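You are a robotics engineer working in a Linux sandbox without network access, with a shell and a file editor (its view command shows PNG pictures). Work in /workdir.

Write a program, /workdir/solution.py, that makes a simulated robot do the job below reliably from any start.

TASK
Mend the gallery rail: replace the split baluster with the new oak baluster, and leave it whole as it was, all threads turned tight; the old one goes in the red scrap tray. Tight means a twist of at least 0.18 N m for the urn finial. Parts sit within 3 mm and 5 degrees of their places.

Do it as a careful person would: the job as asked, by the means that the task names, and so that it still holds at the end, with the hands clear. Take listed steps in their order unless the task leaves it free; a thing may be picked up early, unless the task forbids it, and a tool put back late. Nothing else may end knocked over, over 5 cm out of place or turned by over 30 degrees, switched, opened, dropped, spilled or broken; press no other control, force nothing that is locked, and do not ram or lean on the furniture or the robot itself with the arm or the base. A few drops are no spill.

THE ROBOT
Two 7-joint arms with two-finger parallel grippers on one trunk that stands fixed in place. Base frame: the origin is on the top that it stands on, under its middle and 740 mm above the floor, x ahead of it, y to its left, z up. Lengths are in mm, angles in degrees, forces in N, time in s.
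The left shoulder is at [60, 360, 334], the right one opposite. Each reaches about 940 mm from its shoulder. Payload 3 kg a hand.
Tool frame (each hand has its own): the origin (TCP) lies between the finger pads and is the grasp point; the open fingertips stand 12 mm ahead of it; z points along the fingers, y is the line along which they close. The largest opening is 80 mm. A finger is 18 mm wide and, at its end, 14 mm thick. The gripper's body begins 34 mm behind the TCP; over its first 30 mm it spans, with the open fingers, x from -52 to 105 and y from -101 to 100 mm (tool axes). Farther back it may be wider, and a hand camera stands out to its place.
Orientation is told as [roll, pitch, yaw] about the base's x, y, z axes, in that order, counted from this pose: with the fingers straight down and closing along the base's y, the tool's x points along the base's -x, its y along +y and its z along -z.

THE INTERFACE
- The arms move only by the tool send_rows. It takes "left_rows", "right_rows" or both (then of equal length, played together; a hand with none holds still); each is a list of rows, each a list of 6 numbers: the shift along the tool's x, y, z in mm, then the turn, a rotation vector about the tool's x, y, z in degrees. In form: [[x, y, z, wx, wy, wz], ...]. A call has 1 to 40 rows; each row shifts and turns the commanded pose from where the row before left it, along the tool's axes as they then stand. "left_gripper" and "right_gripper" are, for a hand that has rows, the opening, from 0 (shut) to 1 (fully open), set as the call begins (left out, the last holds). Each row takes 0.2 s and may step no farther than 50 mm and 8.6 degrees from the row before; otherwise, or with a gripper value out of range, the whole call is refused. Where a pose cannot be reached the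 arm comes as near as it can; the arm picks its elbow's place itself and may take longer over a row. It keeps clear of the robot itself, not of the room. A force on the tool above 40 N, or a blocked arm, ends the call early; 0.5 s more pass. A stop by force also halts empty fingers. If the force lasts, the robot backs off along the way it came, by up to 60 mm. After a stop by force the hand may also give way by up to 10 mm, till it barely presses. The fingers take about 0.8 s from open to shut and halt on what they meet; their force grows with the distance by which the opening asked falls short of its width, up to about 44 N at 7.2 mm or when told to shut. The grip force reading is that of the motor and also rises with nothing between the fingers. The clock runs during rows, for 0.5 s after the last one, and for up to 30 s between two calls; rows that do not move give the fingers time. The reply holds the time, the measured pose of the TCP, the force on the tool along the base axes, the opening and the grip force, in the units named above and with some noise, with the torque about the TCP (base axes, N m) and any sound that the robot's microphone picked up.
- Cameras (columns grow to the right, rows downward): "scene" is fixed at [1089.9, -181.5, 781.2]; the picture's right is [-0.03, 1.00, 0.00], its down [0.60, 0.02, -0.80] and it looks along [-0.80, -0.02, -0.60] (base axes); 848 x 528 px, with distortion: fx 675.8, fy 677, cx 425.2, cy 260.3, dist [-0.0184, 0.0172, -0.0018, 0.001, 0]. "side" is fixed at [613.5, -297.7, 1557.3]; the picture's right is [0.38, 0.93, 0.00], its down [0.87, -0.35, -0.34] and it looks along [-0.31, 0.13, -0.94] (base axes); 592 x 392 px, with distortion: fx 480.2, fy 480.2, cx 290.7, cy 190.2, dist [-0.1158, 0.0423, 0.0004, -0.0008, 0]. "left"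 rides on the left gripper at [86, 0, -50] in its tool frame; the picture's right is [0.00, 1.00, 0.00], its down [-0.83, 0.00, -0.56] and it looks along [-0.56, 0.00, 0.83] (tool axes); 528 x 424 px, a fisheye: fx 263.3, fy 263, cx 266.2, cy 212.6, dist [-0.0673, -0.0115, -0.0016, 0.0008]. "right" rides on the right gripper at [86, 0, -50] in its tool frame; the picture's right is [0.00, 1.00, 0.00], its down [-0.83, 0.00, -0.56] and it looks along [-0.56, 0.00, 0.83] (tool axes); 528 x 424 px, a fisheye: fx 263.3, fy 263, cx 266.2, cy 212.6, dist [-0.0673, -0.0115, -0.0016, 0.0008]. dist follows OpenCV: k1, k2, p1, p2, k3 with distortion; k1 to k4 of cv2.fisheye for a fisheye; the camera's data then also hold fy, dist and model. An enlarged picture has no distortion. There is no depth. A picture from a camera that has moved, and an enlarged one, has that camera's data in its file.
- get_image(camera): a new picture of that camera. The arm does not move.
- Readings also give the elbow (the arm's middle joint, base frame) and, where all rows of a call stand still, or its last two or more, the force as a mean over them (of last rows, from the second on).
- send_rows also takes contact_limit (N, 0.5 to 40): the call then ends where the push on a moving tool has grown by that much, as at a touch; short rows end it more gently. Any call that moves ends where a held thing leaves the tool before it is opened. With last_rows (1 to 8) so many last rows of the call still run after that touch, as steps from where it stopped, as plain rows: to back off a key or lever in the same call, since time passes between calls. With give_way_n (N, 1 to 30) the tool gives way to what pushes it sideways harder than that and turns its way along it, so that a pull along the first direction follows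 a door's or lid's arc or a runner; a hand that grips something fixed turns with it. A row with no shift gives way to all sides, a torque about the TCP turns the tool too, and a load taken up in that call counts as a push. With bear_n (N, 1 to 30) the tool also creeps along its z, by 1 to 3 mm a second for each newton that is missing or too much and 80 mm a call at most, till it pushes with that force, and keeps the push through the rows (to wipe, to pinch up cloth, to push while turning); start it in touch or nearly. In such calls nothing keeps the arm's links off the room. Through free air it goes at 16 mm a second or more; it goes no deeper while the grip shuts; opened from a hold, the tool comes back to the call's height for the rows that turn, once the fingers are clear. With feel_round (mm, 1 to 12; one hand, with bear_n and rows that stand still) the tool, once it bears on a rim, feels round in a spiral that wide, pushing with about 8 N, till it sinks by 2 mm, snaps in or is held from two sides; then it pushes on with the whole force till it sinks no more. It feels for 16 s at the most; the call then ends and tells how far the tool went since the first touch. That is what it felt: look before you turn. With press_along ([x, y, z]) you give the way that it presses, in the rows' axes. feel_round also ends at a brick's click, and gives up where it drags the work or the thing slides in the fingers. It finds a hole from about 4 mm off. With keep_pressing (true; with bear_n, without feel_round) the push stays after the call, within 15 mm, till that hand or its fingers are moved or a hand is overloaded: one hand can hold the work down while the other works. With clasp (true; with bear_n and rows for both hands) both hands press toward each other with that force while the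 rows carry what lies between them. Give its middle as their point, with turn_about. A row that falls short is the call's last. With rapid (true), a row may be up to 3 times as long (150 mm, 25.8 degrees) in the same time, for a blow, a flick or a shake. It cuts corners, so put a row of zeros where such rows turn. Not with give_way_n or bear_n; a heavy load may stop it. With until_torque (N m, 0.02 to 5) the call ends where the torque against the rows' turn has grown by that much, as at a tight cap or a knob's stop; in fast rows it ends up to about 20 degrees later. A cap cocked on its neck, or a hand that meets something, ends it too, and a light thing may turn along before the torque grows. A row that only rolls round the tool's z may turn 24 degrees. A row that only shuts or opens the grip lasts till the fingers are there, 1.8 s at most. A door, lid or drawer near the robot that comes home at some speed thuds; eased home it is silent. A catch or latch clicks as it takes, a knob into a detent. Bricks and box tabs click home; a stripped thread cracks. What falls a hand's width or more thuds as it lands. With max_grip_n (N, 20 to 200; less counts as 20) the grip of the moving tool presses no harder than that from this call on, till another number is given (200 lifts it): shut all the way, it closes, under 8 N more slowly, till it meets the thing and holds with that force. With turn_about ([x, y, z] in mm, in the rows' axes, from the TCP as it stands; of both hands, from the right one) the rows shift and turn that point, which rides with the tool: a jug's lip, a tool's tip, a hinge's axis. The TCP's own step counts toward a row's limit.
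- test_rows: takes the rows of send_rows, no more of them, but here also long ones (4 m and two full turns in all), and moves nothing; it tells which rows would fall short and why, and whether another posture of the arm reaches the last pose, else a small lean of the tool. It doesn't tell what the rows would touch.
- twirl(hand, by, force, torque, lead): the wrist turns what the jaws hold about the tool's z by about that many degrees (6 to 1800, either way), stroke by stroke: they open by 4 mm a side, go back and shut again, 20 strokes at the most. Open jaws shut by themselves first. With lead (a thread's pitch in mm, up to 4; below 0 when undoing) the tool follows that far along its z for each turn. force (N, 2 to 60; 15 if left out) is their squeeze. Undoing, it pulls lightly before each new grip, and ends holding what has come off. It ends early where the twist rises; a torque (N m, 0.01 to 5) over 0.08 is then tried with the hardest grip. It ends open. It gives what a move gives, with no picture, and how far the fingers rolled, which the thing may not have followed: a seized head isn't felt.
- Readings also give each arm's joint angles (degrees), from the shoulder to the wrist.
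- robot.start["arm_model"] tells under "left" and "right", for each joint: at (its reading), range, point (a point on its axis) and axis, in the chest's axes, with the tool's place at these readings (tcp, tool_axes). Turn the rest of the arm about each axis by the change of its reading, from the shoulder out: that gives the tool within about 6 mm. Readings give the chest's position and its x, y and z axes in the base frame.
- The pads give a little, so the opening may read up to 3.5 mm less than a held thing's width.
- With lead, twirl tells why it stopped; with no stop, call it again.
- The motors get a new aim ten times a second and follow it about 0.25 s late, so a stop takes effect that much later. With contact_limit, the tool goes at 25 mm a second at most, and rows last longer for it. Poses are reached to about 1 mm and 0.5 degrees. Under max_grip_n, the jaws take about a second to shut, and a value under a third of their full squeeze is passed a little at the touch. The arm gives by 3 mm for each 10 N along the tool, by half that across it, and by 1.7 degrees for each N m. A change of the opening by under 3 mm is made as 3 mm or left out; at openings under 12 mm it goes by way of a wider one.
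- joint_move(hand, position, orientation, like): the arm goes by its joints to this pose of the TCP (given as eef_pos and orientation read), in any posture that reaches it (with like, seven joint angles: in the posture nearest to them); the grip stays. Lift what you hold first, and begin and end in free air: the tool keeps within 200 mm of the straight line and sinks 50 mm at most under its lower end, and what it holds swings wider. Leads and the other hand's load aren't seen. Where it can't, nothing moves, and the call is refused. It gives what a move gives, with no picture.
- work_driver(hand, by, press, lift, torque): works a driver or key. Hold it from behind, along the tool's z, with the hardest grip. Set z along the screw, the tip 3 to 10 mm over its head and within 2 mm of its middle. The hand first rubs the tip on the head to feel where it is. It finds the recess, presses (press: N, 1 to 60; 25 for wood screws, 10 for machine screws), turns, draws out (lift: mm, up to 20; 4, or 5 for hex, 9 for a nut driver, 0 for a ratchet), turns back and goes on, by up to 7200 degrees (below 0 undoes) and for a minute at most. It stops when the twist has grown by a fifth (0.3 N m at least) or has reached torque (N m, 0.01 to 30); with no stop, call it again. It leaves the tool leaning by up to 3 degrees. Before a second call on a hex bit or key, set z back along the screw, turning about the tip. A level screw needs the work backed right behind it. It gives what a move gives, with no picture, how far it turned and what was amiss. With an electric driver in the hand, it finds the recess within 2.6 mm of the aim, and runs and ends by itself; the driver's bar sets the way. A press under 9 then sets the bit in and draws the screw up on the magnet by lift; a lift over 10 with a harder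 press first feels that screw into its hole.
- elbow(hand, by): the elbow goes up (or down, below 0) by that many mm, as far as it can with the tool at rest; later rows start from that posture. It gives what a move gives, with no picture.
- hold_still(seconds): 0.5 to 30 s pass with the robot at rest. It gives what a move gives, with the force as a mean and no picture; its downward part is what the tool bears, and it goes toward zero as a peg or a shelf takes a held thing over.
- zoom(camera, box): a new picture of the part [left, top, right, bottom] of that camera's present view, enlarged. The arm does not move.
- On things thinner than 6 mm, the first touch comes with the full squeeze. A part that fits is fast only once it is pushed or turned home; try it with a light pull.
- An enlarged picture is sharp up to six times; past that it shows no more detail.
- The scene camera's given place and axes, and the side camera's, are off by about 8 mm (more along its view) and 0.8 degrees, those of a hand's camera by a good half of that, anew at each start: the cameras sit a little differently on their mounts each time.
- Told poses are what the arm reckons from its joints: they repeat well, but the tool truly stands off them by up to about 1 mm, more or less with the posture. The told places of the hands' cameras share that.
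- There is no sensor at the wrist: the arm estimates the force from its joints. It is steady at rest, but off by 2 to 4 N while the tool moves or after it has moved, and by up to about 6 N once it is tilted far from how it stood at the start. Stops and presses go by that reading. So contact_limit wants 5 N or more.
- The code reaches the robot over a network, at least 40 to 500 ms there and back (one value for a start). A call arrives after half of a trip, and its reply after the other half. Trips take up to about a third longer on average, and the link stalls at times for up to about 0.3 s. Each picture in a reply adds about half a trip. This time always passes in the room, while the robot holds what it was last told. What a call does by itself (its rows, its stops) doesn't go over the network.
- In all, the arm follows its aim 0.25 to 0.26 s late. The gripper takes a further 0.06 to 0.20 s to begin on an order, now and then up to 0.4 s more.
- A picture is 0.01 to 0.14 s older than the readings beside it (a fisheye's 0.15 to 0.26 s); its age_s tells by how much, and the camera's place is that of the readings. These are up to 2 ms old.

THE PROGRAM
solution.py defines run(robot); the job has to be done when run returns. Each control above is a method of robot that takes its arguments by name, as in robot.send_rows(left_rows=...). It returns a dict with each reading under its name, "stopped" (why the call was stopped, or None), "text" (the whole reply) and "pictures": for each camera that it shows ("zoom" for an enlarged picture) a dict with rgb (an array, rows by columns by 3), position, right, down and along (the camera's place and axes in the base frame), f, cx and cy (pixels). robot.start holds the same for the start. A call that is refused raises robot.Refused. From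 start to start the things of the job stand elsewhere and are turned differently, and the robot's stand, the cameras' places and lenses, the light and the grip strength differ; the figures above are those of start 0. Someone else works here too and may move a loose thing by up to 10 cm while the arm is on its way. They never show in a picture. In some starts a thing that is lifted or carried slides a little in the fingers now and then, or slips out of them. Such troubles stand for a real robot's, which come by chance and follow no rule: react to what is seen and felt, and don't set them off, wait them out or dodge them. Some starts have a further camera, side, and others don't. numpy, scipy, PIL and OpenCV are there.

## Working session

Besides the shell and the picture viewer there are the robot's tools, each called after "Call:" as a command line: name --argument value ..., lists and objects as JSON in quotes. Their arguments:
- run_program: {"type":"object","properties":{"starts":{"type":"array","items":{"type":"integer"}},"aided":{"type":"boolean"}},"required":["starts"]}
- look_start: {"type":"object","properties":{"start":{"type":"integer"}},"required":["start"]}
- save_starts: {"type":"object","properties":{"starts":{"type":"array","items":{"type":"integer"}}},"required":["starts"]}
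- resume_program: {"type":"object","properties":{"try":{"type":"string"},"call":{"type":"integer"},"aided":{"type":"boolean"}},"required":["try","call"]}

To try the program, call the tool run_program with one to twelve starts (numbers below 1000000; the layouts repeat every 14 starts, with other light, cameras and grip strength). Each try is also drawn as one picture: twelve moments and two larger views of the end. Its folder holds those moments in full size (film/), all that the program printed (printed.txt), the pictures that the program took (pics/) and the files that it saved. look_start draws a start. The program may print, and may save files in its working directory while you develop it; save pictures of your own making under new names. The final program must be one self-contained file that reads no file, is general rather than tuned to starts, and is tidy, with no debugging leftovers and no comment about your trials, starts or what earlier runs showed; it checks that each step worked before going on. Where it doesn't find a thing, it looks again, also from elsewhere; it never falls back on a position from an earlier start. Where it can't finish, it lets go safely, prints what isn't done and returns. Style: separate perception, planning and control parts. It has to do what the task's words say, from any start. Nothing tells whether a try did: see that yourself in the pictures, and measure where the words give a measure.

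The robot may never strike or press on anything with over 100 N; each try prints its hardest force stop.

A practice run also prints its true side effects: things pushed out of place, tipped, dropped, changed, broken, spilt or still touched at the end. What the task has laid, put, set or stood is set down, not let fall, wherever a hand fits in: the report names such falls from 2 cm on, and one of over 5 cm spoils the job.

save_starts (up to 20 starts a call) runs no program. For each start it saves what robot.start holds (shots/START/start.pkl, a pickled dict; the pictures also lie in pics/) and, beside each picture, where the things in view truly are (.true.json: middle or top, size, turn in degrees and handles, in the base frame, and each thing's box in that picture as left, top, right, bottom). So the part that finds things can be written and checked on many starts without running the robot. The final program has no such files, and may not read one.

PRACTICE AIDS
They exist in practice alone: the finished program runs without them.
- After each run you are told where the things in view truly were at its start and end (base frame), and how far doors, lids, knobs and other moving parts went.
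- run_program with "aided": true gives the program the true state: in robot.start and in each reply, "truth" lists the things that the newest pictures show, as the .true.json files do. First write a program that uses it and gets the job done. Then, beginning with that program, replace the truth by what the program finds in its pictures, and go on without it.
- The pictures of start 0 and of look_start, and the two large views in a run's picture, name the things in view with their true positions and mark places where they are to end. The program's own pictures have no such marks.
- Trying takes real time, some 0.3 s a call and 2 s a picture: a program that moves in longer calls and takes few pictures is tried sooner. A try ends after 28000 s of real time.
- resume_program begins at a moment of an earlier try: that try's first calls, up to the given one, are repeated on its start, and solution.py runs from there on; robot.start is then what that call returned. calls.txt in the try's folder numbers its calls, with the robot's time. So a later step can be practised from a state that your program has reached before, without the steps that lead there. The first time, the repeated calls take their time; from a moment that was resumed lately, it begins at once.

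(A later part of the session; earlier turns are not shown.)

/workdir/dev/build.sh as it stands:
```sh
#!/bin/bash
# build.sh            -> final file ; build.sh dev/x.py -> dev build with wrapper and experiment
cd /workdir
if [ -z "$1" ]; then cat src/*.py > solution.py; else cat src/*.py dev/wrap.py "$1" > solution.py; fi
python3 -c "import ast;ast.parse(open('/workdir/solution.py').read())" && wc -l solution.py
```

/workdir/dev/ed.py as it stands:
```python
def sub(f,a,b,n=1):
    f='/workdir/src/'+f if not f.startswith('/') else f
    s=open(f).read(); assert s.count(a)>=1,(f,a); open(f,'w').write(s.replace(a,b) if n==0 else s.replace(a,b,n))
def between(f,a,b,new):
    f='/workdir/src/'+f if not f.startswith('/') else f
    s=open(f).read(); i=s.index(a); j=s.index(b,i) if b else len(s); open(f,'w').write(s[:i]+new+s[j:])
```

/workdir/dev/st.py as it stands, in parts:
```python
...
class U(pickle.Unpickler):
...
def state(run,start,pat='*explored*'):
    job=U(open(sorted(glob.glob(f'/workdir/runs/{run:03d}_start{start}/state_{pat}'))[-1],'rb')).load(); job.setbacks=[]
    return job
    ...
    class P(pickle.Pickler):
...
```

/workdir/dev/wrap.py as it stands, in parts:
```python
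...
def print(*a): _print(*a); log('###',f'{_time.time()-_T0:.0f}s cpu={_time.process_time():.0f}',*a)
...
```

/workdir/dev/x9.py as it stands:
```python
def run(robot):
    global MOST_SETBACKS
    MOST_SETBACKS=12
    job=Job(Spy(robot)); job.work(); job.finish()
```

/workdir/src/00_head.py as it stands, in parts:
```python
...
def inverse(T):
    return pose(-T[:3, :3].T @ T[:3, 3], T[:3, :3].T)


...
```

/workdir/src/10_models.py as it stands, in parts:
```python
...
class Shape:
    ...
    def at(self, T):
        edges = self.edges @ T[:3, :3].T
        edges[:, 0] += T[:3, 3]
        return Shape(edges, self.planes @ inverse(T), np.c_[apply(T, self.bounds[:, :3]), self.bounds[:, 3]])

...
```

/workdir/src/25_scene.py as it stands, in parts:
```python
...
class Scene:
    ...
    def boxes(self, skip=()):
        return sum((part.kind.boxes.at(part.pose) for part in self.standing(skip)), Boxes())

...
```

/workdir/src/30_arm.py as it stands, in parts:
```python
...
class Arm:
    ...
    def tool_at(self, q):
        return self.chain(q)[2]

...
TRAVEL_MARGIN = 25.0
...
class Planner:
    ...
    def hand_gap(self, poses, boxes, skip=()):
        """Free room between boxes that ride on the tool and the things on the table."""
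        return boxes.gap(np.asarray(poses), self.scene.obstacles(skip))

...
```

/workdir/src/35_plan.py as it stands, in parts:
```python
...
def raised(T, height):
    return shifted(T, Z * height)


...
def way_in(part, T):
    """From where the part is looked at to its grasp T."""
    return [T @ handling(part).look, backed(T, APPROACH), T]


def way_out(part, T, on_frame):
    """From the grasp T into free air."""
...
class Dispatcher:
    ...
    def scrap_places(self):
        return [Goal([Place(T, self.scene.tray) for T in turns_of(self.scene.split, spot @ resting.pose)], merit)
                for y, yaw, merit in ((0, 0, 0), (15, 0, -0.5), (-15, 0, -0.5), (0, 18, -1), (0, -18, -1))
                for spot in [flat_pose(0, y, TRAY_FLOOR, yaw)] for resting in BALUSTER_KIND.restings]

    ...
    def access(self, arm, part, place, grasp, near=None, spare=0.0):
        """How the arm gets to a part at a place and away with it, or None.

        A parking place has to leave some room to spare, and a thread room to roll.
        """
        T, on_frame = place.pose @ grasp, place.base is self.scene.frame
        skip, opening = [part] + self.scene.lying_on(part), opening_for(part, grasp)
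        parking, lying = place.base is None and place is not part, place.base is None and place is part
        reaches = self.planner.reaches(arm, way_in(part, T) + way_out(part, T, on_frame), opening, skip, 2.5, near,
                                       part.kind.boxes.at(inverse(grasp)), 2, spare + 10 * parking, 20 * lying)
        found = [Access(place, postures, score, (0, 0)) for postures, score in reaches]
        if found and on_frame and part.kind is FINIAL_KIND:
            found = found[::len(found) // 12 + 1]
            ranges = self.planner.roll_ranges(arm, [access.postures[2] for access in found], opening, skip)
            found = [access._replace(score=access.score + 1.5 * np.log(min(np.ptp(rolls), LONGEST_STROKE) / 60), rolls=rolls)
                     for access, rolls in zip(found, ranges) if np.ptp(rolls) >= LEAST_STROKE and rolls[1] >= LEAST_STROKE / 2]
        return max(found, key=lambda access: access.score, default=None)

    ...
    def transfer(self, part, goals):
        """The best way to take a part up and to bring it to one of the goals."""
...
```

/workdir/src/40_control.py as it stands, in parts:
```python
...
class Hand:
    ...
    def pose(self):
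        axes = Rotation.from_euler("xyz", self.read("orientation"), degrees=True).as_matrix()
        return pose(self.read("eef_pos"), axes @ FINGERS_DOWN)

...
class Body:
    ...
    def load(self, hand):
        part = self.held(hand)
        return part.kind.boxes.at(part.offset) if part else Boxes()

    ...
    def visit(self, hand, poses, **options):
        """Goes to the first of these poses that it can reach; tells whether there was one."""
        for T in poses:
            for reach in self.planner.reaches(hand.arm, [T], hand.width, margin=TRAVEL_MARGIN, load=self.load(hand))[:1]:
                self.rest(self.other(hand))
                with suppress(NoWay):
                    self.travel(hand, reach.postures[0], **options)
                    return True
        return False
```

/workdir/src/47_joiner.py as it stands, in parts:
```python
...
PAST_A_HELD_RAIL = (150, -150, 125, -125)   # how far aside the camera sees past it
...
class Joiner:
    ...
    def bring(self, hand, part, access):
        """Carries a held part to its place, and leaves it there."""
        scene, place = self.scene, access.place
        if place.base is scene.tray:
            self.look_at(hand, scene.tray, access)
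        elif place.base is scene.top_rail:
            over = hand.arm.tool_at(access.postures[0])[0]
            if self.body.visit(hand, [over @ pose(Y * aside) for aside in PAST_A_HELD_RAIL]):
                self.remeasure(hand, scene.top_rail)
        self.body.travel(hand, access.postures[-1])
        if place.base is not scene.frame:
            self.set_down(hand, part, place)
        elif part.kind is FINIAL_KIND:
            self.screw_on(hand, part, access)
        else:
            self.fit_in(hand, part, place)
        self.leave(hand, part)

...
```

```bash
cd /workdir/runs; awk '/Step: take off the sub/{f=1} /Step: scrap/{f=0} f' 039_start49/log.txt | grep -v "zoom\|get_image" | cut -c1-215 | sed 's/ M=[^ ]*//; s/ sd=.*//' | sed -n '8,42p'; grep -B6 -A3 "fell short" 041_start43/log.txt | head -14 | cut -c1-260
```

```text
#346 321s joint_move r  t=626.9 p=[249.2,93.1,657.0] o=[-23.0,6.9,169.4] F=[-1.8,-2.6,2.5] w=63.5/0.0 q=[66,-21,1,100,-1,77,-103] dq=1
#347 321s joint_move r  t=628.4 p=[281.5,115.8,491.6] o=[-11.2,14.1,-162.8] F=[0.8,-3.5,0.7] w=63.5/0.1 q=[65,-17,0,119,-3,60,-132] dq=0
#348 322s joint_move r  t=629.9 p=[285.4,83.3,326.2] o=[-0.1,11.9,-133.0] F=[-1.7,-3.7,-0.1] w=63.5/0.0 q=[64,-13,0,138,-5,44,-160] dq=0
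#349 322s send_rows r rows=1:[0.0, 0.0, 0.0, 0.0, 0.0, 0.0] t=630.7 p=[285.3,83.2,326.6] o=[-0.1,11.8,-133.1] F=[-1.5,-3.7,0.2] w=63.5/0.0
   fit7 sight d=[ 0.59  0.22  0.69 -0.12  0.01  0.07] at=[259.93  57.74  -0.16] yaw=47.05 m=0.82 n=389
   fit8 sight d=[-0.65 -0.73 -0.12 -0.1   0.05 -0.01] at=[260.03  56.77  -0.28] yaw=47.04 m=0.73 n=819
#353 326s send_rows r rows=6:[-69.6, -0.5, 104.9, -0.1, 0.1, -0.1] t=633.9 p=[254.3,49.7,208.5] o=[-0.1,12.2,-133.1] F=[-0.7,-1.5,3.1] w=63.5/0.0
#354 326s send_rows r rows=1:[0.0, 0.0, 0.0, 0.0, 0.0, 0.0] t=634.8 p=[253.8,49.9,208.9] o=[-0.1,12.2,-133.1] F=[-0.7,-1.5,3.1] w=63.5/0.0
     TRUTH redscrap[559,247,15]/45/0
   fit9 confirm d=[ 0.19  0.25  0.01 -0.   -0.01 -0.01] at=[259.85  57.12 149.73] yaw=47.03 m=0.72 n=511
#356 328s send_rows r rows=9:[0.0, 0.0, 45.0, 0.0, 0.0, 0.0] contact_limit=9 t=637.5 p=[259.9,56.8,164.2] o=[-0.1,12.2,-133.1] F=[-1.7,-3.2,1.1] w=63.5/0.0
#357 329s send_rows r rows=2:[0.0, 0.0, 0.0, 0.0, 0.0, 0.0] max_grip_n=200 gripper=0.0 t=639.4 p=[259.8,56.8,164.7] o=[0.0,12.2,-133.1] F=[-1.7,-2.8,0.5] w=40.0/39.2
#358 332s send_rows r rows=14:[14.4, 0.1, -67.5, 0.0, 0.0, 0.0] contact_limit=15 t=642.8 p=[259.5,56.7,233.7] o=[-0.1,12.2,-133.1] F=[-0.8,-1.4,-3.2] w=40.0/38.7
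#359 333s send_rows r rows=1:[0.0, 0.0, 0.0, 0.0, 0.0, 0.0] t=643.7 p=[259.6,56.6,233.5] o=[0.0,12.2,-133.1] F=[-0.9,-1.4,-3.2] w=40.0/38.6
     TRUTH mortised[260,56,226]/47/0
   fit10 sight d=[ 0.18  0.23  0.83 -0.07 -0.01 -0.06] at=[259.91  56.8  218.45] yaw=46.97 m=0.70 n=419
   fit11 sight d=[-0.36  0.17  0.29 -0.2  -0.07 -0.14] at=[259.87  56.43 218.09] yaw=47.06 m=0.82 n=656
   HELD sub rail change [-0.13  0.26  0.92 -0.17 -0.07 -0.2 ] vs nominal [ 0.09  0.25 -0.07 -0.17 -0.25 -0.2 ] at [259.87  56.43 218.09]
#364 338s joint_move r  t=647.2 p=[399.8,186.6,220.4] o=[-0.3,11.8,-141.9] F=[-0.5,-3.9,1.2] w=40.0/38.9 q=[58,19,1,114,-7,36,-154] dq=2
#365 339s joint_move r  t=648.3 p=[415.0,228.3,194.7] o=[0.1,11.9,-139.8] F=[-0.2,-4.1,-0.5] w=40.0/39.1 q=[58,28,2,104,-8,37,-155] dq=0
#366 339s send_rows r rows=1:[0.0, 0.0, 0.0, 0.0, 0.0, 0.0] t=649.1 p=[414.8,228.5,194.8] o=[0.0,12.0,-139.8] F=[0.5,-3.1,-1.0] w=40.0/38.7
     TRUTH galleryb[259,61,95]/47/1 oakbalus[183,-21,91]/47/1 oakbalus[221,20,91]/47/1 oakbalus[259,61,91]/47/1 oakbalus[335,143,91]/47/1 mortised[415,228,187]/40/0 splitbal[297,102,91]/47/1
   fit12 sight d=[ 3.19  0.9  -0.   -0.01 -0.   -0.06] at=[291.86 322.74  -0.  ] yaw=39.94 m=0.89 n=150
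   fit13 sight d=[-0.2  -0.52 -0.03 -0.04 -0.    0.08] at=[292.05 322.21  -0.04] yaw=40.02 m=0.87 n=325
#370 344s joint_move r  t=652.1 p=[333.9,150.5,231.0] o=[-0.1,12.0,-136.3] F=[0.9,-0.1,-1.3] w=40.0/39.2 q=[60,8,2,128,-7,33,-156] dq=0
#371 346s joint_move r  t=653.6 p=[268.4,76.1,235.2] o=[-0.2,11.9,-133.5] F=[1.7,-0.8,-0.2] w=40.0/38.9 q=[61,-7,4,146,-6,30,-156] dq=2
#372 347s joint_move r  t=655.2 p=[287.5,224.9,196.0] o=[-0.3,11.7,-135.8] F=[0.7,-4.2,0.5] w=39.7/39.0 q=[67,19,2,118,-10,33,-147] dq=3
#373 347s joint_move r  t=656.5 p=[287.6,295.8,150.2] o=[0.3,12.0,-137.2] F=[-0.4,-3.7,-1.6] w=39.7/38.0 q=[69,33,2,102,-13,35,-142] dq=4
#374 348s joint_move r  t=657.5 p=[289.2,320.0,114.5] o=[0.1,12.2,-140.0] F=[0.7,-2.6,-0.4] w=39.7/38.7 q=[72,41,0,95,-11,34,-139] dq=1
#375 348s send_rows r rows=1:[0.0, 0.0, 0.0, 0.0, 0.0, 0.0] t=658.4 p=[289.7,319.9,113.8] o=[0.1,12.1,-140.0] F=[1.2,-2.2,-0.3] w=39.7/38.5
     TRUTH galleryb[251,56,95]/48/0 oakbalus[177,-28,90]/48/0 oakbalus[214,14,90]/48/0 oakbalus[252,56,90]/48/0 oakbalus[326,140,90]/48/0 mortised[289,320,101]/40/0 splitbal[289,98,90]/48/0
   fit14 sight d=[-0.53  0.03  5.22 -0.05  0.02  0.18] at=[289.94 320.13  93.88] yaw=39.95 m=0.71 n=430
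   fit15 sight d=[-0.38  0.1   0.24 -0.12 -0.04 -0.09] at=[289.78 319.81  93.57] yaw=40.02 m=0.83 n=679
   HELD sub rail change [-1.06 -0.27  4.71 -0.17  0.08  0.09] vs nominal [-0.97 -0.01  4.63 -0.34 -0.18 -0.11] at [289.78 319.81  93.57]
#380 352s send_rows r rows=2:[-3.3, -0.3, 30.5, 0.4, 0.1, 0.1] t=660.6 p=[292.2,322.3,83.4] o=[-0.3,12.3,-140.2] F=[-1.1,-3.0,2.2] w=39.7/38.0
   fit15 sight d=[-1.    0.41  0.3  -0.12 -0.41 -0.35] at=[25.56 55.01 96.84] yaw=96.85 m=0.81 n=204 sd=[0.09 0.05 0.06 0.4  0.13 0.24]
   HELD finial change [ 0.29  0.46 -0.61  0.04  0.85 -0.02] vs nominal [  0.08   0.45   6.42   0.02 -61.38  -0.04] at [25.56 55.01 96.84]
#1074 joint_move REFUSED it found no way there; nothing moved {'hand': 'right', 'position': [89.86233968201712, 145.80524220436683, 106.00771501183954], 'orientation': [30.826553543623305, -16.18892597669174, 157.8287545245667], 'like': [76.01248812952379, 27.
   TROUBLE joint_move was refused: it found no way there; nothing moved
#1075 195s send_rows r rows=31:[60.9, -16.3, -43.0, 10.2, -12.9, 87.1] contact_limit=15 t=1935.8 p=[77.1,134.4,103.6] o=[25.6,-21.7,176.6] F=[1.2,2.3,4.2] M=[-0.08,0.03,-0.01] w=33.8/34.8
     >> right hand out of reach, approached as far as the arm can: row 26 (row 26: the arm would meet the robot's body; short by 3.0 mm and 3.0 degrees)
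   TROUBLE the right arm fell short
### 195s cpu=153 Setback: the right arm fell short
=== SAVED 1075 put-the-finial-aside
### 195s cpu=153 Step: put the finial aside
#1076 200s joint_move r  t=1941.8 p=[116.0,178.6,120.1] o=[43.4,15.9,97.9] F=[1.8,2.2,3.5] M=[-0.16,-0.14,-0.3] w=33.8/34.6 q=[76,34,-4,105,35,79,-38] dq=2
```

```bash
cd /workdir/dev; cat > /tmp/e.py <<'E'
from ed import *
sub('40_control.py','''        for T in poses:
            for reach in self.planner.reaches(hand.arm, [T], hand.width, margin=TRAVEL_MARGIN, load=self.load(hand))[:1]:
''','''        load = self.load(hand)
        for T in poses:
            if len(load.half) and self.planner.hand_gap([T], load)[0] < TRAVEL_MARGIN:
                continue
            for reach in self.planner.reaches(hand.arm, [T], hand.width, margin=TRAVEL_MARGIN, load=load)[:1]:
''')
sub('35_plan.py','''        reaches = self.planner.reaches(arm, way_in(part, T) + way_out(part, T, on_frame), opening, skip, 2.5, near,
                                       part.kind.boxes.at(inverse(grasp)), 2, spare + 10 * parking, 20 * lying)
''','''        path, load = way_in(part, T) + way_out(part, T, on_frame), part.kind.boxes.at(inverse(grasp))
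        if place.base is self.scene.tray and self.planner.hand_gap(path[:1], load, skip)[0] < 10:
            return None
        reaches = self.planner.reaches(arm, path, opening, skip, 2.5, near, load, 2, spare + 10 * parking, 20 * lying)
''')
E
PYTHONPATH=. python3 /tmp/e.py; grep -n "def gap" -A22 ../src/00_head.py ../src/10_models.py | cut -d- -f3- ; cat > /tmp/a.py <<'E'
from st import *
for run,start in [(30,s) for s in range(28,35)]+[(31,s) for s in (35,36,38,39,40,41)]+[(36,49)]:
    try: job=state(run,start,'*scrap-the*')
    except Exception as e: print(start,'none'); continue
    sc=job.scene; d=job.dispatcher; P=d.planner
    if sc.split.base is not sc.frame: continue
    t=d.transfer(sc.split,d.scrap_places()); T=t.arm.tool_at(t.drop.postures[0])[0]
    print(start,t.arm.name,round(t.drop.score,1),P.hand_gap([T],sc.split.kind.boxes.at(inverse(t.grasp)),[sc.split]).round(),flush=True)
E
OMP_NUM_THREADS=1 PYTHONPATH=.:$PYTHONPATH python3 /tmp/a.py
```

```text
../src/00_head.py:142:    def gap(self, poses, other):
        """Lower bound of the distance to other boxes, with these carried to each of the poses."""
        if not len(self.half) or not len(other.half):
            return np.full(len(poses), np.inf)
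        axes = poses[:, None, :3, :3] @ self.axes
        centre = self.centre @ poses[:, :3, :3].transpose(0, 2, 1) + poses[:, None, :3, 3]
        offset = (other.centre - centre[:, :, None])[..., None, :]
        overlap = np.abs(axes.transpose(0, 1, 3, 2)[:, :, None] @ other.axes)
        along_own = (np.abs(offset @ axes[:, :, None])[..., 0, :] - self.half[:, None]
                     - (overlap @ other.half[..., None])[..., 0])
        along_other = (np.abs(offset @ other.axes)[..., 0, :] - other.half
                       - (self.half[:, None, None] @ overlap)[..., 0, :])
        return np.maximum(along_own.max(-1), along_other.max(-1)).min((1, 2))

    def lowest(self, poses):
        """Height of the lowest corner at each of the poses."""
        up = poses[:, 2, :3]
        reach = (np.abs(np.einsum("ni,bij->nbj", up, self.axes)) * self.half).sum(-1)
        return (up @ self.centre.T + poses[:, 2, 3:] - reach).min(1)
28 left -1.0 [48.]
29 left -1.0 [48.]
30 left -1.2 [41.]
31 left -1.2 [41.]
32 left -1.0 [48.]
33 left -0.9 [48.]
34 left -0.9 [48.]
35 left -1.1 [48.]
36 left -1.2 [41.]
38 left -1.0 [48.]
39 left -1.2 [41.]
41 left -1.0 [48.]
49 none
```

```bash
cd /workdir/dev; cat > /tmp/e.py <<'E'
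from ed import *
sub('47_joiner.py','''[over @ pose(Y * aside) for aside in PAST_A_HELD_RAIL]):''','''[raised(over @ pose(Y * aside), up) for up, aside in product((0, 50), PAST_A_HELD_RAIL)]):''')
E
PYTHONPATH=. python3 /tmp/e.py; ./build.sh dev/x9.py
```

```text
2541 solution.py
```

Call:
run_program --starts '[51,52,54,55,56,57,58]' --aided true

```text
start 51: the program ran to its end; ended at 1971 s after 1013 calls; force stops 0; side effects: none; picture: runs/042_start51/film.png
truly, at the start (base frame, mm): gallery base rail middle [121.0, -100.0, 95.0], turned 45.0 degrees; oak baluster middle [42.0, -179.0, 90.0], turned 45.0 degrees; oak baluster middle [81.0, -139.0, 90.0], turned 45.0 degrees; oak baluster middle [121.0, -100.0, 90.0], turned 45.0 degrees; oak baluster middle [383.0, -63.0, 11.0], turned 42.0 degrees; oak baluster middle [200.0, -21.0, 90.0], turned 45.0 degrees; mortised sub rail middle [121.0, -100.0, 157.0], turned 45.0 degrees; molded top rail middle [121.0, -100.0, 173.0], turned 45.0 degrees; urn finial middle [2.0, -219.0, 209.0], turned 45.0 degrees; urn finial middle [240.0, 19.0, 209.0], turned 45.0 degrees; split baluster middle [161.0, -60.0, 90.0], turned 45.0 degrees; red scrap tray top [417.0, 106.0, 4.0], turned 45.0 degrees; red scrap tray middle [417.0, 106.0, 15.0], turned 45.0 degrees
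truly, at the end (base frame, mm): gallery base rail middle [122.0, -96.0, 95.0], turned 45.0 degrees; oak baluster middle [43.0, -174.0, 90.0], turned 45.0 degrees; oak baluster middle [83.0, -135.0, 90.0], turned 45.0 degrees; oak baluster middle [122.0, -96.0, 90.0], turned 45.0 degrees; oak baluster middle [162.0, -56.0, 90.0], turned -135.0 degrees; oak baluster middle [202.0, -17.0, 90.0], turned 45.0 degrees; mortised sub rail middle [123.0, -96.0, 157.0], turned 45.0 degrees; molded top rail middle [123.0, -96.0, 173.0], turned 45.0 degrees; urn finial middle [3.0, -214.0, 209.0], turned 100.0 degrees; urn finial middle [242.0, 23.0, 209.0], turned 155.0 degrees; split baluster middle [418.0, 106.0, 15.0], turned -135.0 degrees; red scrap tray top [417.0, 106.0, 4.0], turned 45.0 degrees
Step: find the parts
Step: take off the finial
Step: take off the finial
Step: take off the top rail
Step: take off the sub rail
Step: scrap the split baluster
Step: fit the new baluster
Step: fit the sub rail
Step: fit the top rail
Step: fit the finial
Step: fit the finial
Setback: the finial is not where it was
Step: find the finial
Step: fit the finial
Step: check the result
The gallery rail is mended.

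start 52: the program ran to its end; ended at 1842 s after 925 calls; force stops 0; side effects: none; picture: runs/042_start52/film.png
truly, at the start (base frame, mm): gallery base rail middle [131.0, -81.0, 95.0], turned 50.0 degrees; oak baluster middle [59.0, -167.0, 90.0], turned 50.0 degrees; oak baluster middle [95.0, -124.0, 90.0], turned 50.0 degrees; oak baluster middle [131.0, -81.0, 90.0], turned 50.0 degrees; oak baluster middle [375.0, -84.0, 11.0], turned 29.0 degrees; oak baluster middle [203.0, 5.0, 90.0], turned 50.0 degrees; mortised sub rail middle [131.0, -81.0, 157.0], turned 50.0 degrees; molded top rail middle [131.0, -81.0, 173.0], turned 50.0 degrees; urn finial middle [24.0, -210.0, 209.0], turned 50.0 degrees; urn finial middle [239.0, 48.0, 209.0], turned 50.0 degrees; split baluster middle [167.0, -38.0, 90.0], turned 50.0 degrees; red scrap tray top [417.0, 106.0, 4.0], turned 45.0 degrees; red scrap tray middle [417.0, 106.0, 15.0], turned 45.0 degrees
truly, at the end (base frame, mm): gallery base rail middle [132.0, -81.0, 95.0], turned 50.0 degrees; oak baluster middle [60.0, -166.0, 90.0], turned 49.0 degrees; oak baluster middle [96.0, -123.0, 90.0], turned 49.0 degrees; oak baluster middle [132.0, -81.0, 90.0], turned 50.0 degrees; oak baluster middle [169.0, -38.0, 90.0], turned -130.0 degrees; oak baluster middle [205.0, 4.0, 90.0], turned 50.0 degrees; mortised sub rail middle [133.0, -81.0, 157.0], turned 50.0 degrees; molded top rail middle [133.0, -81.0, 173.0], turned 50.0 degrees; urn finial middle [23.0, -208.0, 209.0], turned 36.0 degrees; urn finial middle [241.0, 47.0, 209.0], turned 44.0 degrees; split baluster middle [418.0, 106.0, 15.0], turned -135.0 degrees; red scrap tray top [417.0, 106.0, 4.0], turned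 45.0 degrees
Step: find the parts
Step: take off the finial
Step: take off the finial
Step: take off the top rail
Step: take off the sub rail
Step: scrap the split baluster
Step: fit the new baluster
Step: fit the sub rail
Step: fit the top rail
Step: fit the finial
Step: fit the finial
Step: check the result
The gallery rail is mended.

start 54: the program ran to its end; ended at 1638 s after 855 calls; force stops 0; side effects: none; picture: runs/042_start54/film.png
truly, at the start (base frame, mm): gallery base rail middle [210.0, 4.0, 95.0], turned 41.0 degrees; oak baluster middle [126.0, -70.0, 90.0], turned 41.0 degrees; oak baluster middle [168.0, -33.0, 90.0], turned 41.0 degrees; oak baluster middle [210.0, 4.0, 90.0], turned 41.0 degrees; oak baluster middle [502.0, 92.0, 11.0], turned 56.0 degrees; oak baluster middle [294.0, 78.0, 90.0], turned 41.0 degrees; mortised sub rail middle [210.0, 4.0, 157.0], turned 41.0 degrees; molded top rail middle [210.0, 4.0, 173.0], turned 41.0 degrees; urn finial middle [84.0, -107.0, 209.0], turned 41.0 degrees; urn finial middle [336.0, 115.0, 209.0], turned 41.0 degrees; split baluster middle [252.0, 41.0, 90.0], turned 41.0 degrees; red scrap tray top [488.0, 247.0, 4.0], turned 45.0 degrees; red scrap tray middle [488.0, 247.0, 15.0], turned 45.0 degrees
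truly, at the end (base frame, mm): gallery base rail middle [212.0, 3.0, 95.0], turned 41.0 degrees; oak baluster middle [128.0, -70.0, 90.0], turned 41.0 degrees; oak baluster middle [170.0, -33.0, 90.0], turned 41.0 degrees; oak baluster middle [212.0, 3.0, 90.0], turned 41.0 degrees; oak baluster middle [254.0, 40.0, 90.0], turned -139.0 degrees; oak baluster middle [296.0, 77.0, 90.0], turned 41.0 degrees; mortised sub rail middle [211.0, 4.0, 157.0], turned 41.0 degrees; molded top rail middle [211.0, 4.0, 173.0], turned 41.0 degrees; urn finial middle [86.0, -107.0, 209.0], turned 162.0 degrees; urn finial middle [338.0, 114.0, 209.0], turned 43.0 degrees; split baluster middle [488.0, 248.0, 15.0], turned -135.0 degrees; red scrap tray top [488.0, 247.0, 4.0], turned 45.0 degrees
Step: find the parts
Step: take off the finial
Step: take off the finial
Step: take off the top rail
Step: take off the sub rail
Step: scrap the split baluster
Step: fit the new baluster
Step: fit the sub rail
Step: fit the top rail
Step: fit the finial
Step: fit the finial
Step: check the result
The gallery rail is mended.

start 55: the program ran to its end; ended at 2576 s after 1656 calls; force stops 0; side effects: gallery finial0 on the floor; picture: runs/042_start55/film.png
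truly, at the start (base frame, mm): gallery base rail middle [151.0, -89.0, 95.0], turned 43.0 degrees; oak baluster middle [69.0, -165.0, 90.0], turned 43.0 degrees; oak baluster middle [110.0, -127.0, 90.0], turned 43.0 degrees; oak baluster middle [151.0, -89.0, 90.0], turned 43.0 degrees; oak baluster middle [372.0, -55.0, 11.0], turned 83.0 degrees; oak baluster middle [232.0, -12.0, 90.0], turned 43.0 degrees; mortised sub rail middle [151.0, -89.0, 157.0], turned 43.0 degrees; molded top rail middle [151.0, -89.0, 173.0], turned 43.0 degrees; urn finial middle [28.0, -204.0, 209.0], turned 43.0 degrees; urn finial middle [273.0, 26.0, 209.0], turned 43.0 degrees; split baluster middle [191.0, -50.0, 90.0], turned 43.0 degrees; red scrap tray top [417.0, 106.0, 4.0], turned 45.0 degrees; red scrap tray middle [417.0, 106.0, 15.0], turned 45.0 degrees
truly, at the end (base frame, mm): gallery base rail middle [150.0, -89.0, 95.0], turned 43.0 degrees; oak baluster middle [69.0, -166.0, 90.0], turned 43.0 degrees; oak baluster middle [110.0, -127.0, 90.0], turned 43.0 degrees; oak baluster middle [150.0, -89.0, 90.0], turned 43.0 degrees; oak baluster middle [191.0, -50.0, 90.0], turned -137.0 degrees; oak baluster middle [232.0, -12.0, 90.0], turned 43.0 degrees; mortised sub rail middle [150.0, -89.0, 157.0], turned 44.0 degrees; molded top rail middle [150.0, -89.0, 173.0], turned 43.0 degrees; urn finial middle [721.0, -851.0, -722.0], turned 122.0 degrees; urn finial middle [470.0, 310.0, 28.0], turned 149.0 degrees; split baluster middle [417.0, 106.0, 15.0], turned -135.0 degrees; red scrap tray top [417.0, 106.0, 4.0], turned 45.0 degrees
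truly, parts that move: air press platen slides from 0 (shut) to 100 (open) mm: 0 at the start, 0 to 0 on the way, 0 at the end
Step: find the parts
Step: take off the finial
Step: take off the finial
Step: take off the top rail
Step: take off the sub rail
Step: scrap the split baluster
Step: fit the new baluster
Step: fit the sub rail
Step: fit the top rail
Step: fit the finial
Setback: something is in the way of the left hand
Step: find the finial
Step: fit the finial
Setback: the left arm was stopped: stopped (left hand): the held thing left the tool; the commanded pose is now the measured one
Step: find the finial
Setback: the finial was not found
Step: find the finial
Setback: the finial was not found
Step: find the finial
Setback: the finial was not found
Step: find the finial
Setback: the finial was not found
Step: find the finial
Setback: the finial was not found
Step: find the finial
Setback: the finial was not found
Not done: finial not in its place; finial not in its place; finial not tight; finial not tight.

start 56: the program ran to its end; ended at 1560 s after 896 calls; force stops 0; side effects: none; picture: runs/042_start56/film.png
truly, at the start (base frame, mm): gallery base rail middle [148.0, -87.0, 95.0], turned 29.0 degrees; oak baluster middle [51.0, -143.0, 90.0], turned 29.0 degrees; oak baluster middle [99.0, -115.0, 90.0], turned 29.0 degrees; oak baluster middle [148.0, -87.0, 90.0], turned 29.0 degrees; oak baluster middle [433.0, -61.0, 11.0], turned 53.0 degrees; oak baluster middle [246.0, -32.0, 90.0], turned 29.0 degrees; mortised sub rail middle [148.0, -87.0, 157.0], turned 29.0 degrees; molded top rail middle [148.0, -87.0, 173.0], turned 29.0 degrees; urn finial middle [2.0, -170.0, 209.0], turned 29.0 degrees; urn finial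 middle [294.0, -5.0, 209.0], turned 29.0 degrees; split baluster middle [197.0, -60.0, 90.0], turned 29.0 degrees; red scrap tray top [417.0, 106.0, 4.0], turned 45.0 degrees; red scrap tray middle [417.0, 106.0, 15.0], turned 45.0 degrees
truly, at the end (base frame, mm): gallery base rail middle [149.0, -85.0, 95.0], turned 29.0 degrees; oak baluster middle [51.0, -140.0, 90.0], turned 29.0 degrees; oak baluster middle [100.0, -112.0, 90.0], turned 29.0 degrees; oak baluster middle [149.0, -85.0, 90.0], turned 29.0 degrees; oak baluster middle [197.0, -58.0, 90.0], turned 29.0 degrees; oak baluster middle [246.0, -30.0, 90.0], turned 30.0 degrees; mortised sub rail middle [149.0, -85.0, 157.0], turned 29.0 degrees; molded top rail middle [148.0, -86.0, 173.0], turned 29.0 degrees; urn finial middle [2.0, -167.0, 209.0], turned 154.0 degrees; urn finial middle [295.0, -3.0, 209.0], turned 31.0 degrees; split baluster middle [417.0, 107.0, 15.0], turned -135.0 degrees; red scrap tray top [417.0, 106.0, 4.0], turned 45.0 degrees
Step: find the parts
Step: take off the finial
Step: take off the finial
Step: take off the top rail
Step: take off the sub rail
Step: scrap the split baluster
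Step: fit the new baluster
Step: fit the sub rail
Step: fit the top rail
Step: fit the finial
Setback: the finial is not where it was
Step: find the finial
Step: fit the finial
Setback: the finial needed a stopover
Step: fit the finial
Step: fit the finial
Step: check the result
The gallery rail is mended.

start 57: the program ran to its end; ended at 1681 s after 829 calls; force stops 0; side effects: none; picture: runs/042_start57/film.png
truly, at the start (base frame, mm): gallery base rail middle [148.0, -90.0, 95.0], turned 36.0 degrees; oak baluster middle [57.0, -156.0, 90.0], turned 36.0 degrees; oak baluster middle [103.0, -123.0, 90.0], turned 36.0 degrees; oak baluster middle [148.0, -90.0, 90.0], turned 36.0 degrees; oak baluster middle [400.0, -70.0, 11.0], turned 53.0 degrees; oak baluster middle [239.0, -25.0, 90.0], turned 36.0 degrees; mortised sub rail middle [148.0, -90.0, 157.0], turned 36.0 degrees; molded top rail middle [148.0, -90.0, 173.0], turned 36.0 degrees; urn finial middle [12.0, -189.0, 209.0], turned 36.0 degrees; urn finial middle [284.0, 8.0, 209.0], turned 36.0 degrees; split baluster middle [193.0, -58.0, 90.0], turned 36.0 degrees; red scrap tray top [417.0, 106.0, 4.0], turned 45.0 degrees
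truly, at the end (base frame, mm): gallery base rail middle [147.0, -92.0, 95.0], turned 36.0 degrees; oak baluster middle [56.0, -157.0, 90.0], turned 36.0 degrees; oak baluster middle [102.0, -124.0, 90.0], turned 36.0 degrees; oak baluster middle [147.0, -92.0, 90.0], turned 36.0 degrees; oak baluster middle [192.0, -59.0, 90.0], turned -144.0 degrees; oak baluster middle [238.0, -26.0, 90.0], turned 36.0 degrees; mortised sub rail middle [147.0, -92.0, 157.0], turned 36.0 degrees; molded top rail middle [147.0, -92.0, 173.0], turned 36.0 degrees; urn finial middle [11.0, -190.0, 209.0], turned 157.0 degrees; urn finial middle [283.0, 7.0, 209.0], turned 70.0 degrees; split baluster middle [418.0, 105.0, 15.0], turned -135.0 degrees; red scrap tray top [417.0, 106.0, 4.0], turned 45.0 degrees
Step: find the parts
Step: take off the finial
Step: take off the finial
Step: take off the top rail
Step: take off the sub rail
Step: scrap the split baluster
Step: fit the new baluster
Step: fit the sub rail
Step: fit the top rail
Step: fit the finial
Step: fit the finial
Step: check the result
The gallery rail is mended.

start 58: the program ran to its end; ended at 1561 s after 894 calls; force stops 0; side effects: none; picture: runs/042_start58/film.png
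truly, at the start (base frame, mm): gallery base rail middle [208.0, -79.0, 95.0], turned 109.0 degrees; oak baluster middle [244.0, -185.0, 90.0], turned 109.0 degrees; oak baluster middle [226.0, -132.0, 90.0], turned 109.0 degrees; oak baluster middle [208.0, -79.0, 90.0], turned 109.0 degrees; oak baluster middle [349.0, 163.0, 11.0], turned 98.0 degrees; oak baluster middle [172.0, 27.0, 90.0], turned 109.0 degrees; mortised sub rail middle [208.0, -79.0, 157.0], turned 109.0 degrees; molded top rail middle [208.0, -79.0, 173.0], turned 109.0 degrees; urn finial middle [262.0, -238.0, 209.0], turned 109.0 degrees; urn finial middle [154.0, 80.0, 209.0], turned 109.0 degrees; split baluster middle [190.0, -26.0, 90.0], turned 109.0 degrees; red scrap tray top [220.0, 270.0, 4.0], turned 90.0 degrees
truly, at the end (base frame, mm): gallery base rail middle [209.0, -80.0, 95.0], turned 109.0 degrees; oak baluster middle [244.0, -186.0, 90.0], turned 109.0 degrees; oak baluster middle [226.0, -133.0, 90.0], turned 109.0 degrees; oak baluster middle [209.0, -80.0, 90.0], turned 109.0 degrees; oak baluster middle [190.0, -27.0, 90.0], turned -71.0 degrees; oak baluster middle [173.0, 26.0, 90.0], turned 109.0 degrees; mortised sub rail middle [208.0, -80.0, 157.0], turned 109.0 degrees; molded top rail middle [209.0, -80.0, 173.0], turned 109.0 degrees; urn finial middle [262.0, -240.0, 209.0], turned 167.0 degrees; urn finial middle [155.0, 79.0, 209.0], turned 109.0 degrees; split baluster middle [220.0, 270.0, 15.0], turned -90.0 degrees; red scrap tray top [220.0, 270.0, 4.0], turned 90.0 degrees
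Step: find the parts
Step: take off the finial
Step: take off the finial
Step: take off the top rail
Step: take off the sub rail
Step: scrap the split baluster
Step: fit the new baluster
Step: fit the sub rail
Step: fit the top rail
Step: fit the finial
Step: fit the finial
Setback: the finial needed a stopover
Step: fit the finial
Step: check the result
The gallery rail is mended.
```

```bash
cd /workdir/runs; grep -n "Step: fit the finial\|Setback" 042_start55/log.txt | head -5; awk '/Step: fit the finial/{f=1} /Setback: the left arm/{f=0} f' 042_start55/log.txt | grep -v "zoom\|get_image\|rows=1:\[0.0, 0.0, 0.0, 0.0, 0.0, 0.0\] t" | cut -c1-200 | sed 's/ M=[^ ]*//; s/ sd=.*//; s/ F=[^ ]* w/ w/; s/joint_move/jm/' | awk '!/ jm / || NR%2==0' | head -120
```

```text
1254:### 835s cpu=153 Step: fit the finial
1307:### 861s cpu=162 Setback: something is in the way of the left hand
1366:### 881s cpu=167 Step: fit the finial
1411:### 910s cpu=175 Setback: the left arm was stopped: stopped (left hand): the held thing left the tool; the commanded pose is now the measured one
1815:### 1082s cpu=247 Setback: the finial was not found
### 835s cpu=153 Step: fit the finial
   PLAN finial left scores -0.8 -0.2 to [  28.27 -204.6   210.39] yaw 62 cpu 6
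#599 847s send_rows l rows=1:[0.0, 0.0, 0.0, 0.0, 0.0, 0.0] gripper=0.7 t=859.8 p=[201.7,137.8,900.4] o=[27.2,-24.8,-108.4] w=56.5/0.0
     >> head pan, tilt: [-8.5, 68.4]
     >> head pan, tilt: [-8.5, 68.4]
     >> head pan, tilt: [-8.5, 68.4]
     >> head pan, tilt: [-8.5, 68.4]
     >> head pan, tilt: [-8.5, 68.4]
     >> head pan, tilt: [-8.5, 68.4]
     >> head pan, tilt: [-8.5, 68.4]
     >> head pan, tilt: [-8.5, 68.4]
     >> head pan, tilt: [-8.5, 68.4]
     >> head pan, tilt: [-8.5, 68.4]
     >> head pan, tilt: [-8.5, 68.4]
     >> head pan, tilt: [-8.5, 68.4]
     >> head pan, tilt: [-8.5, 68.4]
     >> head pan, tilt: [-8.5, 68.4]
     >> head pan, tilt: [-8.5, 68.4]
     >> head pan, tilt: [-8.5, 68.4]
     >> head pan, tilt: [-8.5, 68.4]
   fit142 sight d=[-0.96  0.39 -0.01  0.02  0.01 -0.15] at=[ 259.03 -229.6    -0.01] yaw=119.85 m=0.77 n=195
   fit143 sight d=[ 0.4  -0.28  0.13  0.08  0.03 -0.75] at=[ 259.42 -229.84    0.12] yaw=119.09 m=0.70 n=332
#618 858s send_rows l rows=1:[-0.3, -0.6, 24.9, -0.0, 0.2, 1.1] t=883.3 p=[259.3,-229.7,75.0] o=[-0.1,0.1,-91.1] w=56.5/0.0
     >> head pan, tilt: [-8.5, 68.4]
     >> head pan, tilt: [-8.5, 68.4]
   fit144 confirm d=[-0.22 -0.12 -0.   -0.    0.02 -0.05] at=[ 259.22 -229.68    0.12] yaw=119.05 m=0.81 n=219
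#621 860s send_rows l rows=9:[0.0, 0.0, 45.0, 0.0, 0.0, 0.0] contact_limit=9 t=886.7 p=[259.6,-230.1,29.6] o=[0.0,0.1,-91.1] w=56.5/0.0
     >> head pan, tilt: [-8.5, 68.4]
#622 860s send_rows l rows=2:[0.0, 0.0, 0.0, 0.0, 0.0, 0.0] max_grip_n=200 gripper=0.0 t=888.1 p=[259.6,-230.0,29.4] o=[-0.1,0.1,-91.1] w=34.0/40.1
     >> head pan, tilt: [-8.5, 68.4]
#623 861s send_rows l rows=16:[0.1, -0.1, -80.0, 0.0, 0.0, 0.0] contact_limit=15 t=890.2 p=[260.5,-231.7,67.8] o=[0.2,-0.2,-91.0] w=0.0/28.1
     >> head pan, tilt: [-8.5, 68.4] | stopped in row 7 (left hand): the force on the tool changed by as much as was asked; the commanded pose now lies on the row's line, as far along as the tool got
   TROUBLE something is in the way of the left hand
### 861s cpu=162 Setback: something is in the way of the left hand
#624 862s send_rows l rows=1:[0.0, 0.0, 0.0, 0.0, 0.0, 0.0] gripper=0.7 t=892.0 p=[260.8,-231.7,67.8] o=[0.2,-0.1,-91.0] w=56.2/0.0
     >> head pan, tilt: [-8.5, 68.4]
#625 863s send_rows l rows=9:[1.7, -1.0, -42.3, 0.2, 0.3, -0.1] contact_limit=15 t=894.4 p=[258.9,-228.9,106.0] o=[-0.3,0.5,-91.0] w=56.2/0.1
     >> head pan, tilt: [-8.5, 68.4]
=== SAVED 625 find-the-finial
### 863s cpu=162 Step: find the finial
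#626 865s jm l  t=896.2 p=[269.2,-255.5,144.6] o=[-1.6,-1.3,-99.7] w=56.2/0.0 q=[94,34,-26,104,22,47,-43] dq=3
     >> head pan, tilt: [-8.5, 68.4]
#627 865s jm l  t=897.1 p=[276.2,-268.0,165.0] o=[-1.9,-2.0,-104.9] w=56.2/0.0 q=[92,33,-25,100,21,50,-48] dq=4
     >> head pan, tilt: [-8.5, 68.4]
#628 866s jm l  t=899.1 p=[348.4,-318.5,303.7] o=[0.6,-3.3,-155.5] w=56.2/0.0 q=[81,39,-22,69,18,75,-97] dq=4
     >> head pan, tilt: [-8.5, 68.4]
#629 866s jm l  t=901.0 p=[388.5,-294.4,439.3] o=[0.0,0.0,153.7] w=56.2/0.1 q=[72,45,-22,38,16,100,-147] dq=5
     >> head pan, tilt: [-8.5, 68.4]
     >> head pan, tilt: [-8.5, 68.4]
     TRUTH urnfinia[261,-231,28]/90/0
#632 868s jm l  t=903.7 p=[447.5,-240.3,439.9] o=[-0.2,0.1,122.7] w=56.2/0.1 q=[68,35,-19,53,11,93,-184] dq=2
     >> head pan, tilt: [-8.5, 68.4]
     >> head pan, tilt: [-8.5, 68.4]
     >> head pan, tilt: [-8.5, 68.4]
     >> head pan, tilt: [-8.5, 68.4]
     >> head pan, tilt: [-8.5, 68.4]
#639 871s jm l  t=911.6 p=[200.5,-252.6,439.2] o=[-0.1,0.1,-167.0] w=56.2/0.0 q=[82,12,-5,86,1,81,-91] dq=1
     >> head pan, tilt: [-8.5, 68.4]
#640 872s jm l  t=914.5 p=[223.1,-244.3,439.4] o=[0.0,0.0,-74.9] w=56.2/0.1 q=[83,12,-10,87,2,81,-1] dq=3
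     >> head pan, tilt: [-8.5, 68.4]
     >> head pan, tilt: [-8.5, 68.4]
   fit145 recognise d=[-0.26  0.08 -0.01  0.   -0.    1.6 ] at=[ 259.74 -229.92   -0.01] yaw=1.60 m=0.65 n=224
   fit146 recognise d=[0. 0. 0. 0. 0. 0.] at=[470. 285.   0.] yaw=0.00 m=0.00 n=0
   fit147 recognise d=[ 2.62  0.21 -0.   -0.    0.    0.94] at=[ -57.38 -109.79   -0.  ] yaw=0.94 m=0.32 n=64
   fit148 recognise d=[-1.84  8.13 -0.   -0.    0.   -1.38] at=[  83.16 -286.87   -0.  ] yaw=-1.38 m=0.16 n=214
   fit149 recognise d=[ 1.96  0.24  0.   -0.    0.    4.43] at=[ 282.13 -243.7    17.4 ] yaw=-7.96 m=0.37 n=210
   fit150 recognise d=[-1.62 -0.83  0.   -0.   -0.   11.78] at=[ 236.27 -218.8    17.4 ] yaw=147.36 m=0.36 n=222
   fit151 recognise d=[-5.86  0.12 -0.   -0.   -0.    0.11] at=[ -45.69 -128.56   17.4 ] yaw=129.96 m=0.25 n=63
   fit152 recognise d=[-13.01  -4.21  -0.     0.    -0.    -1.4 ] at=[-77.38 -91.07  17.4 ] yaw=146.93 m=0.20 n=62
   fit153 recognise d=[ 1.49  3.88  0.   -0.   -0.   10.98] at=[ 103.48 -318.35   17.4 ] yaw=86.43 m=0.17 n=189
   fit154 recognise d=[ 0.88  1.98  0.   -0.   -0.    5.52] at=[  62.29 -281.76   17.4 ] yaw=122.67 m=0.17 n=199
   fit155 recognise d=[-8.61  4.62 -0.   -0.   -0.    1.8 ] at=[-185.95  117.43   17.4 ] yaw=111.21 m=0.39 n=33
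   fit156 recognise d=[-3.59  4.54 -0.   -0.   -0.   -0.41] at=[-237.99  149.26   17.4 ] yaw=125.57 m=0.25 n=41
     >> head pan, tilt: [-8.5, 68.4]
     >> head pan, tilt: [-8.5, 68.4]
     >> head pan, tilt: [-8.5, 68.4]
   fit157 <genexpr> d=[-0.42  1.35  0.04 -0.06  0.02  2.62] at=[ 261.07 -230.3     0.02] yaw=4.22 m=0.78 n=313
=== SAVED 646 fit-the-finial
### 881s cpu=167 Step: fit the finial
   PLAN finial left scores -0.7 -0.3 to [  28.27 -204.6   210.39] yaw 62 cpu 6
#647 895s jm l  t=929.8 p=[260.9,-230.4,100.4] o=[0.0,0.1,-85.8] w=56.2/0.1 q=[97,35,-27,110,24,41,-30] dq=3
     >> head pan, tilt: [-8.5, 68.4]
     >> head pan, tilt: [-8.5, 68.4]
   fit158 sight d=[ 0.13 -0.43 -0.01 -0.    0.01 -0.34] at=[ 260.8  -230.66    0.01] yaw=3.88 m=0.77 n=193
   fit159 sight d=[0.51 0.22 0.12 0.01 0.06 0.44] at=[ 261.27 -230.91    0.13] yaw=4.32 m=0.72 n=330
#651 897s send_rows l rows=1:[-0.7, 0.3, 25.2, 0.1, 0.1, -0.1] t=932.0 p=[261.4,-231.5,74.7] o=[0.1,0.0,-85.8] w=56.2/0.1
     >> head pan, tilt: [-8.5, 68.4]
     >> head pan, tilt: [-8.5, 68.4]
   fit160 confirm d=[-0.3   0.07 -0.02 -0.01  0.01 -0.  ] at=[ 261.16 -230.62    0.11] yaw=4.32 m=0.80 n=220
#654 899s send_rows l rows=10:[0.0, 0.0, 45.0, 0.0, 0.0, 0.0] contact_limit=9 t=935.6 p=[261.3,-230.5,29.9] o=[-0.4,0.1,-85.7] w=56.2/0.2
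     >> head pan, tilt: [-8.5, 68.4]
#655 899s send_rows l rows=3:[-0.3, 0.0, -0.1, -0.2, 0.0, -0.0] t=936.8 p=[261.1,-230.9,30.3] o=[-0.1,0.4,-85.6] w=56.2/0.1
     >> head pan, tilt: [-8.5, 68.4]
#656 900s send_rows l rows=2:[0.0, 0.0, 0.0, 0.0, 0.0, 0.0] max_grip_n=200 gripper=0.0 t=938.2 p=[261.1,-231.0,30.2] o=[-0.1,0.4,-85.6] w=34.0/40.1
     >> head pan, tilt: [-8.5, 68.4]
#657 902s send_rows l rows=16:[0.2, -0.1, -80.0, 0.0, 0.0, 0.0] contact_limit=15 t=942.0 p=[261.3,-230.9,109.3] o=[-0.1,0.4,-85.6] w=34.0/40.1
     >> head pan, tilt: [-8.5, 68.4]
     >> head pan, tilt: [-8.5, 68.4]
     TRUTH urnfinia[261,-232,107]/90/0
   fit161 sight d=[ 0.24 -0.01 -0.58  0.47  0.09 -0.02] at=[ 260.97 -230.67   79.71] yaw=4.43 m=0.73 n=268
   fit162 sight d=[ 0.48  0.2  -0.52 -0.1  -0.45 -0.05] at=[ 261.21 -230.41   80.23] yaw=4.48 m=0.78 n=346
   HELD finial change [ 0.82  0.1  -0.79  0.37 -0.36 -0.07] vs nominal [ 0.73  0.1  -0.63  0.37 -0.63 -0.07] at [ 261.21 -230.41   80.23]
#661 907s jm l  t=945.8 p=[262.1,-221.0,119.4] o=[-0.1,0.0,-67.1] w=34.0/40.0 q=[93,31,-23,112,18,40,-8] dq=3
     >> head pan, tilt: [-8.5, 68.4]
#662 908s jm l  t=947.0 p=[261.3,-211.3,128.5] o=[0.1,0.1,-48.6] w=34.0/39.8 q=[94,28,-25,115,18,41,10] dq=0
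     >> head pan, tilt: [-8.5, 68.4]
#663 908s jm l  t=948.3 p=[260.6,-202.0,139.6] o=[0.0,0.3,-30.3] w=34.0/39.6 q=[91,25,-21,117,14,41,31] dq=2
     >> head pan, tilt: [-8.5, 68.4]
#664 909s jm l  t=949.5 p=[259.4,-192.2,151.9] o=[0.0,-0.1,-12.0] w=34.0/39.5 q=[92,22,-23,119,13,41,50] dq=1
     >> head pan, tilt: [-8.5, 68.4]
#665 910s jm l  t=950.7 p=[256.3,-181.1,173.4] o=[0.1,0.0,-18.4] w=34.0/40.3 q=[82,17,-12,121,5,42,48] dq=2
     >> head pan, tilt: [-8.5, 68.4]
#666 910s jm l  t=952.3 p=[254.4,-168.8,198.3] o=[0.2,0.0,-25.0] w=0.0/30.8 q=[74,13,-4,123,1,44,44] dq=2
     >> head pan, tilt: [-8.5, 68.4] | heard: thud | stopped (left hand): the held thing left the tool; the commanded pose is now the measured one
   TROUBLE the left arm was stopped: stopped (left hand): the held thing left the tool; the commanded pose is now the measured one
```

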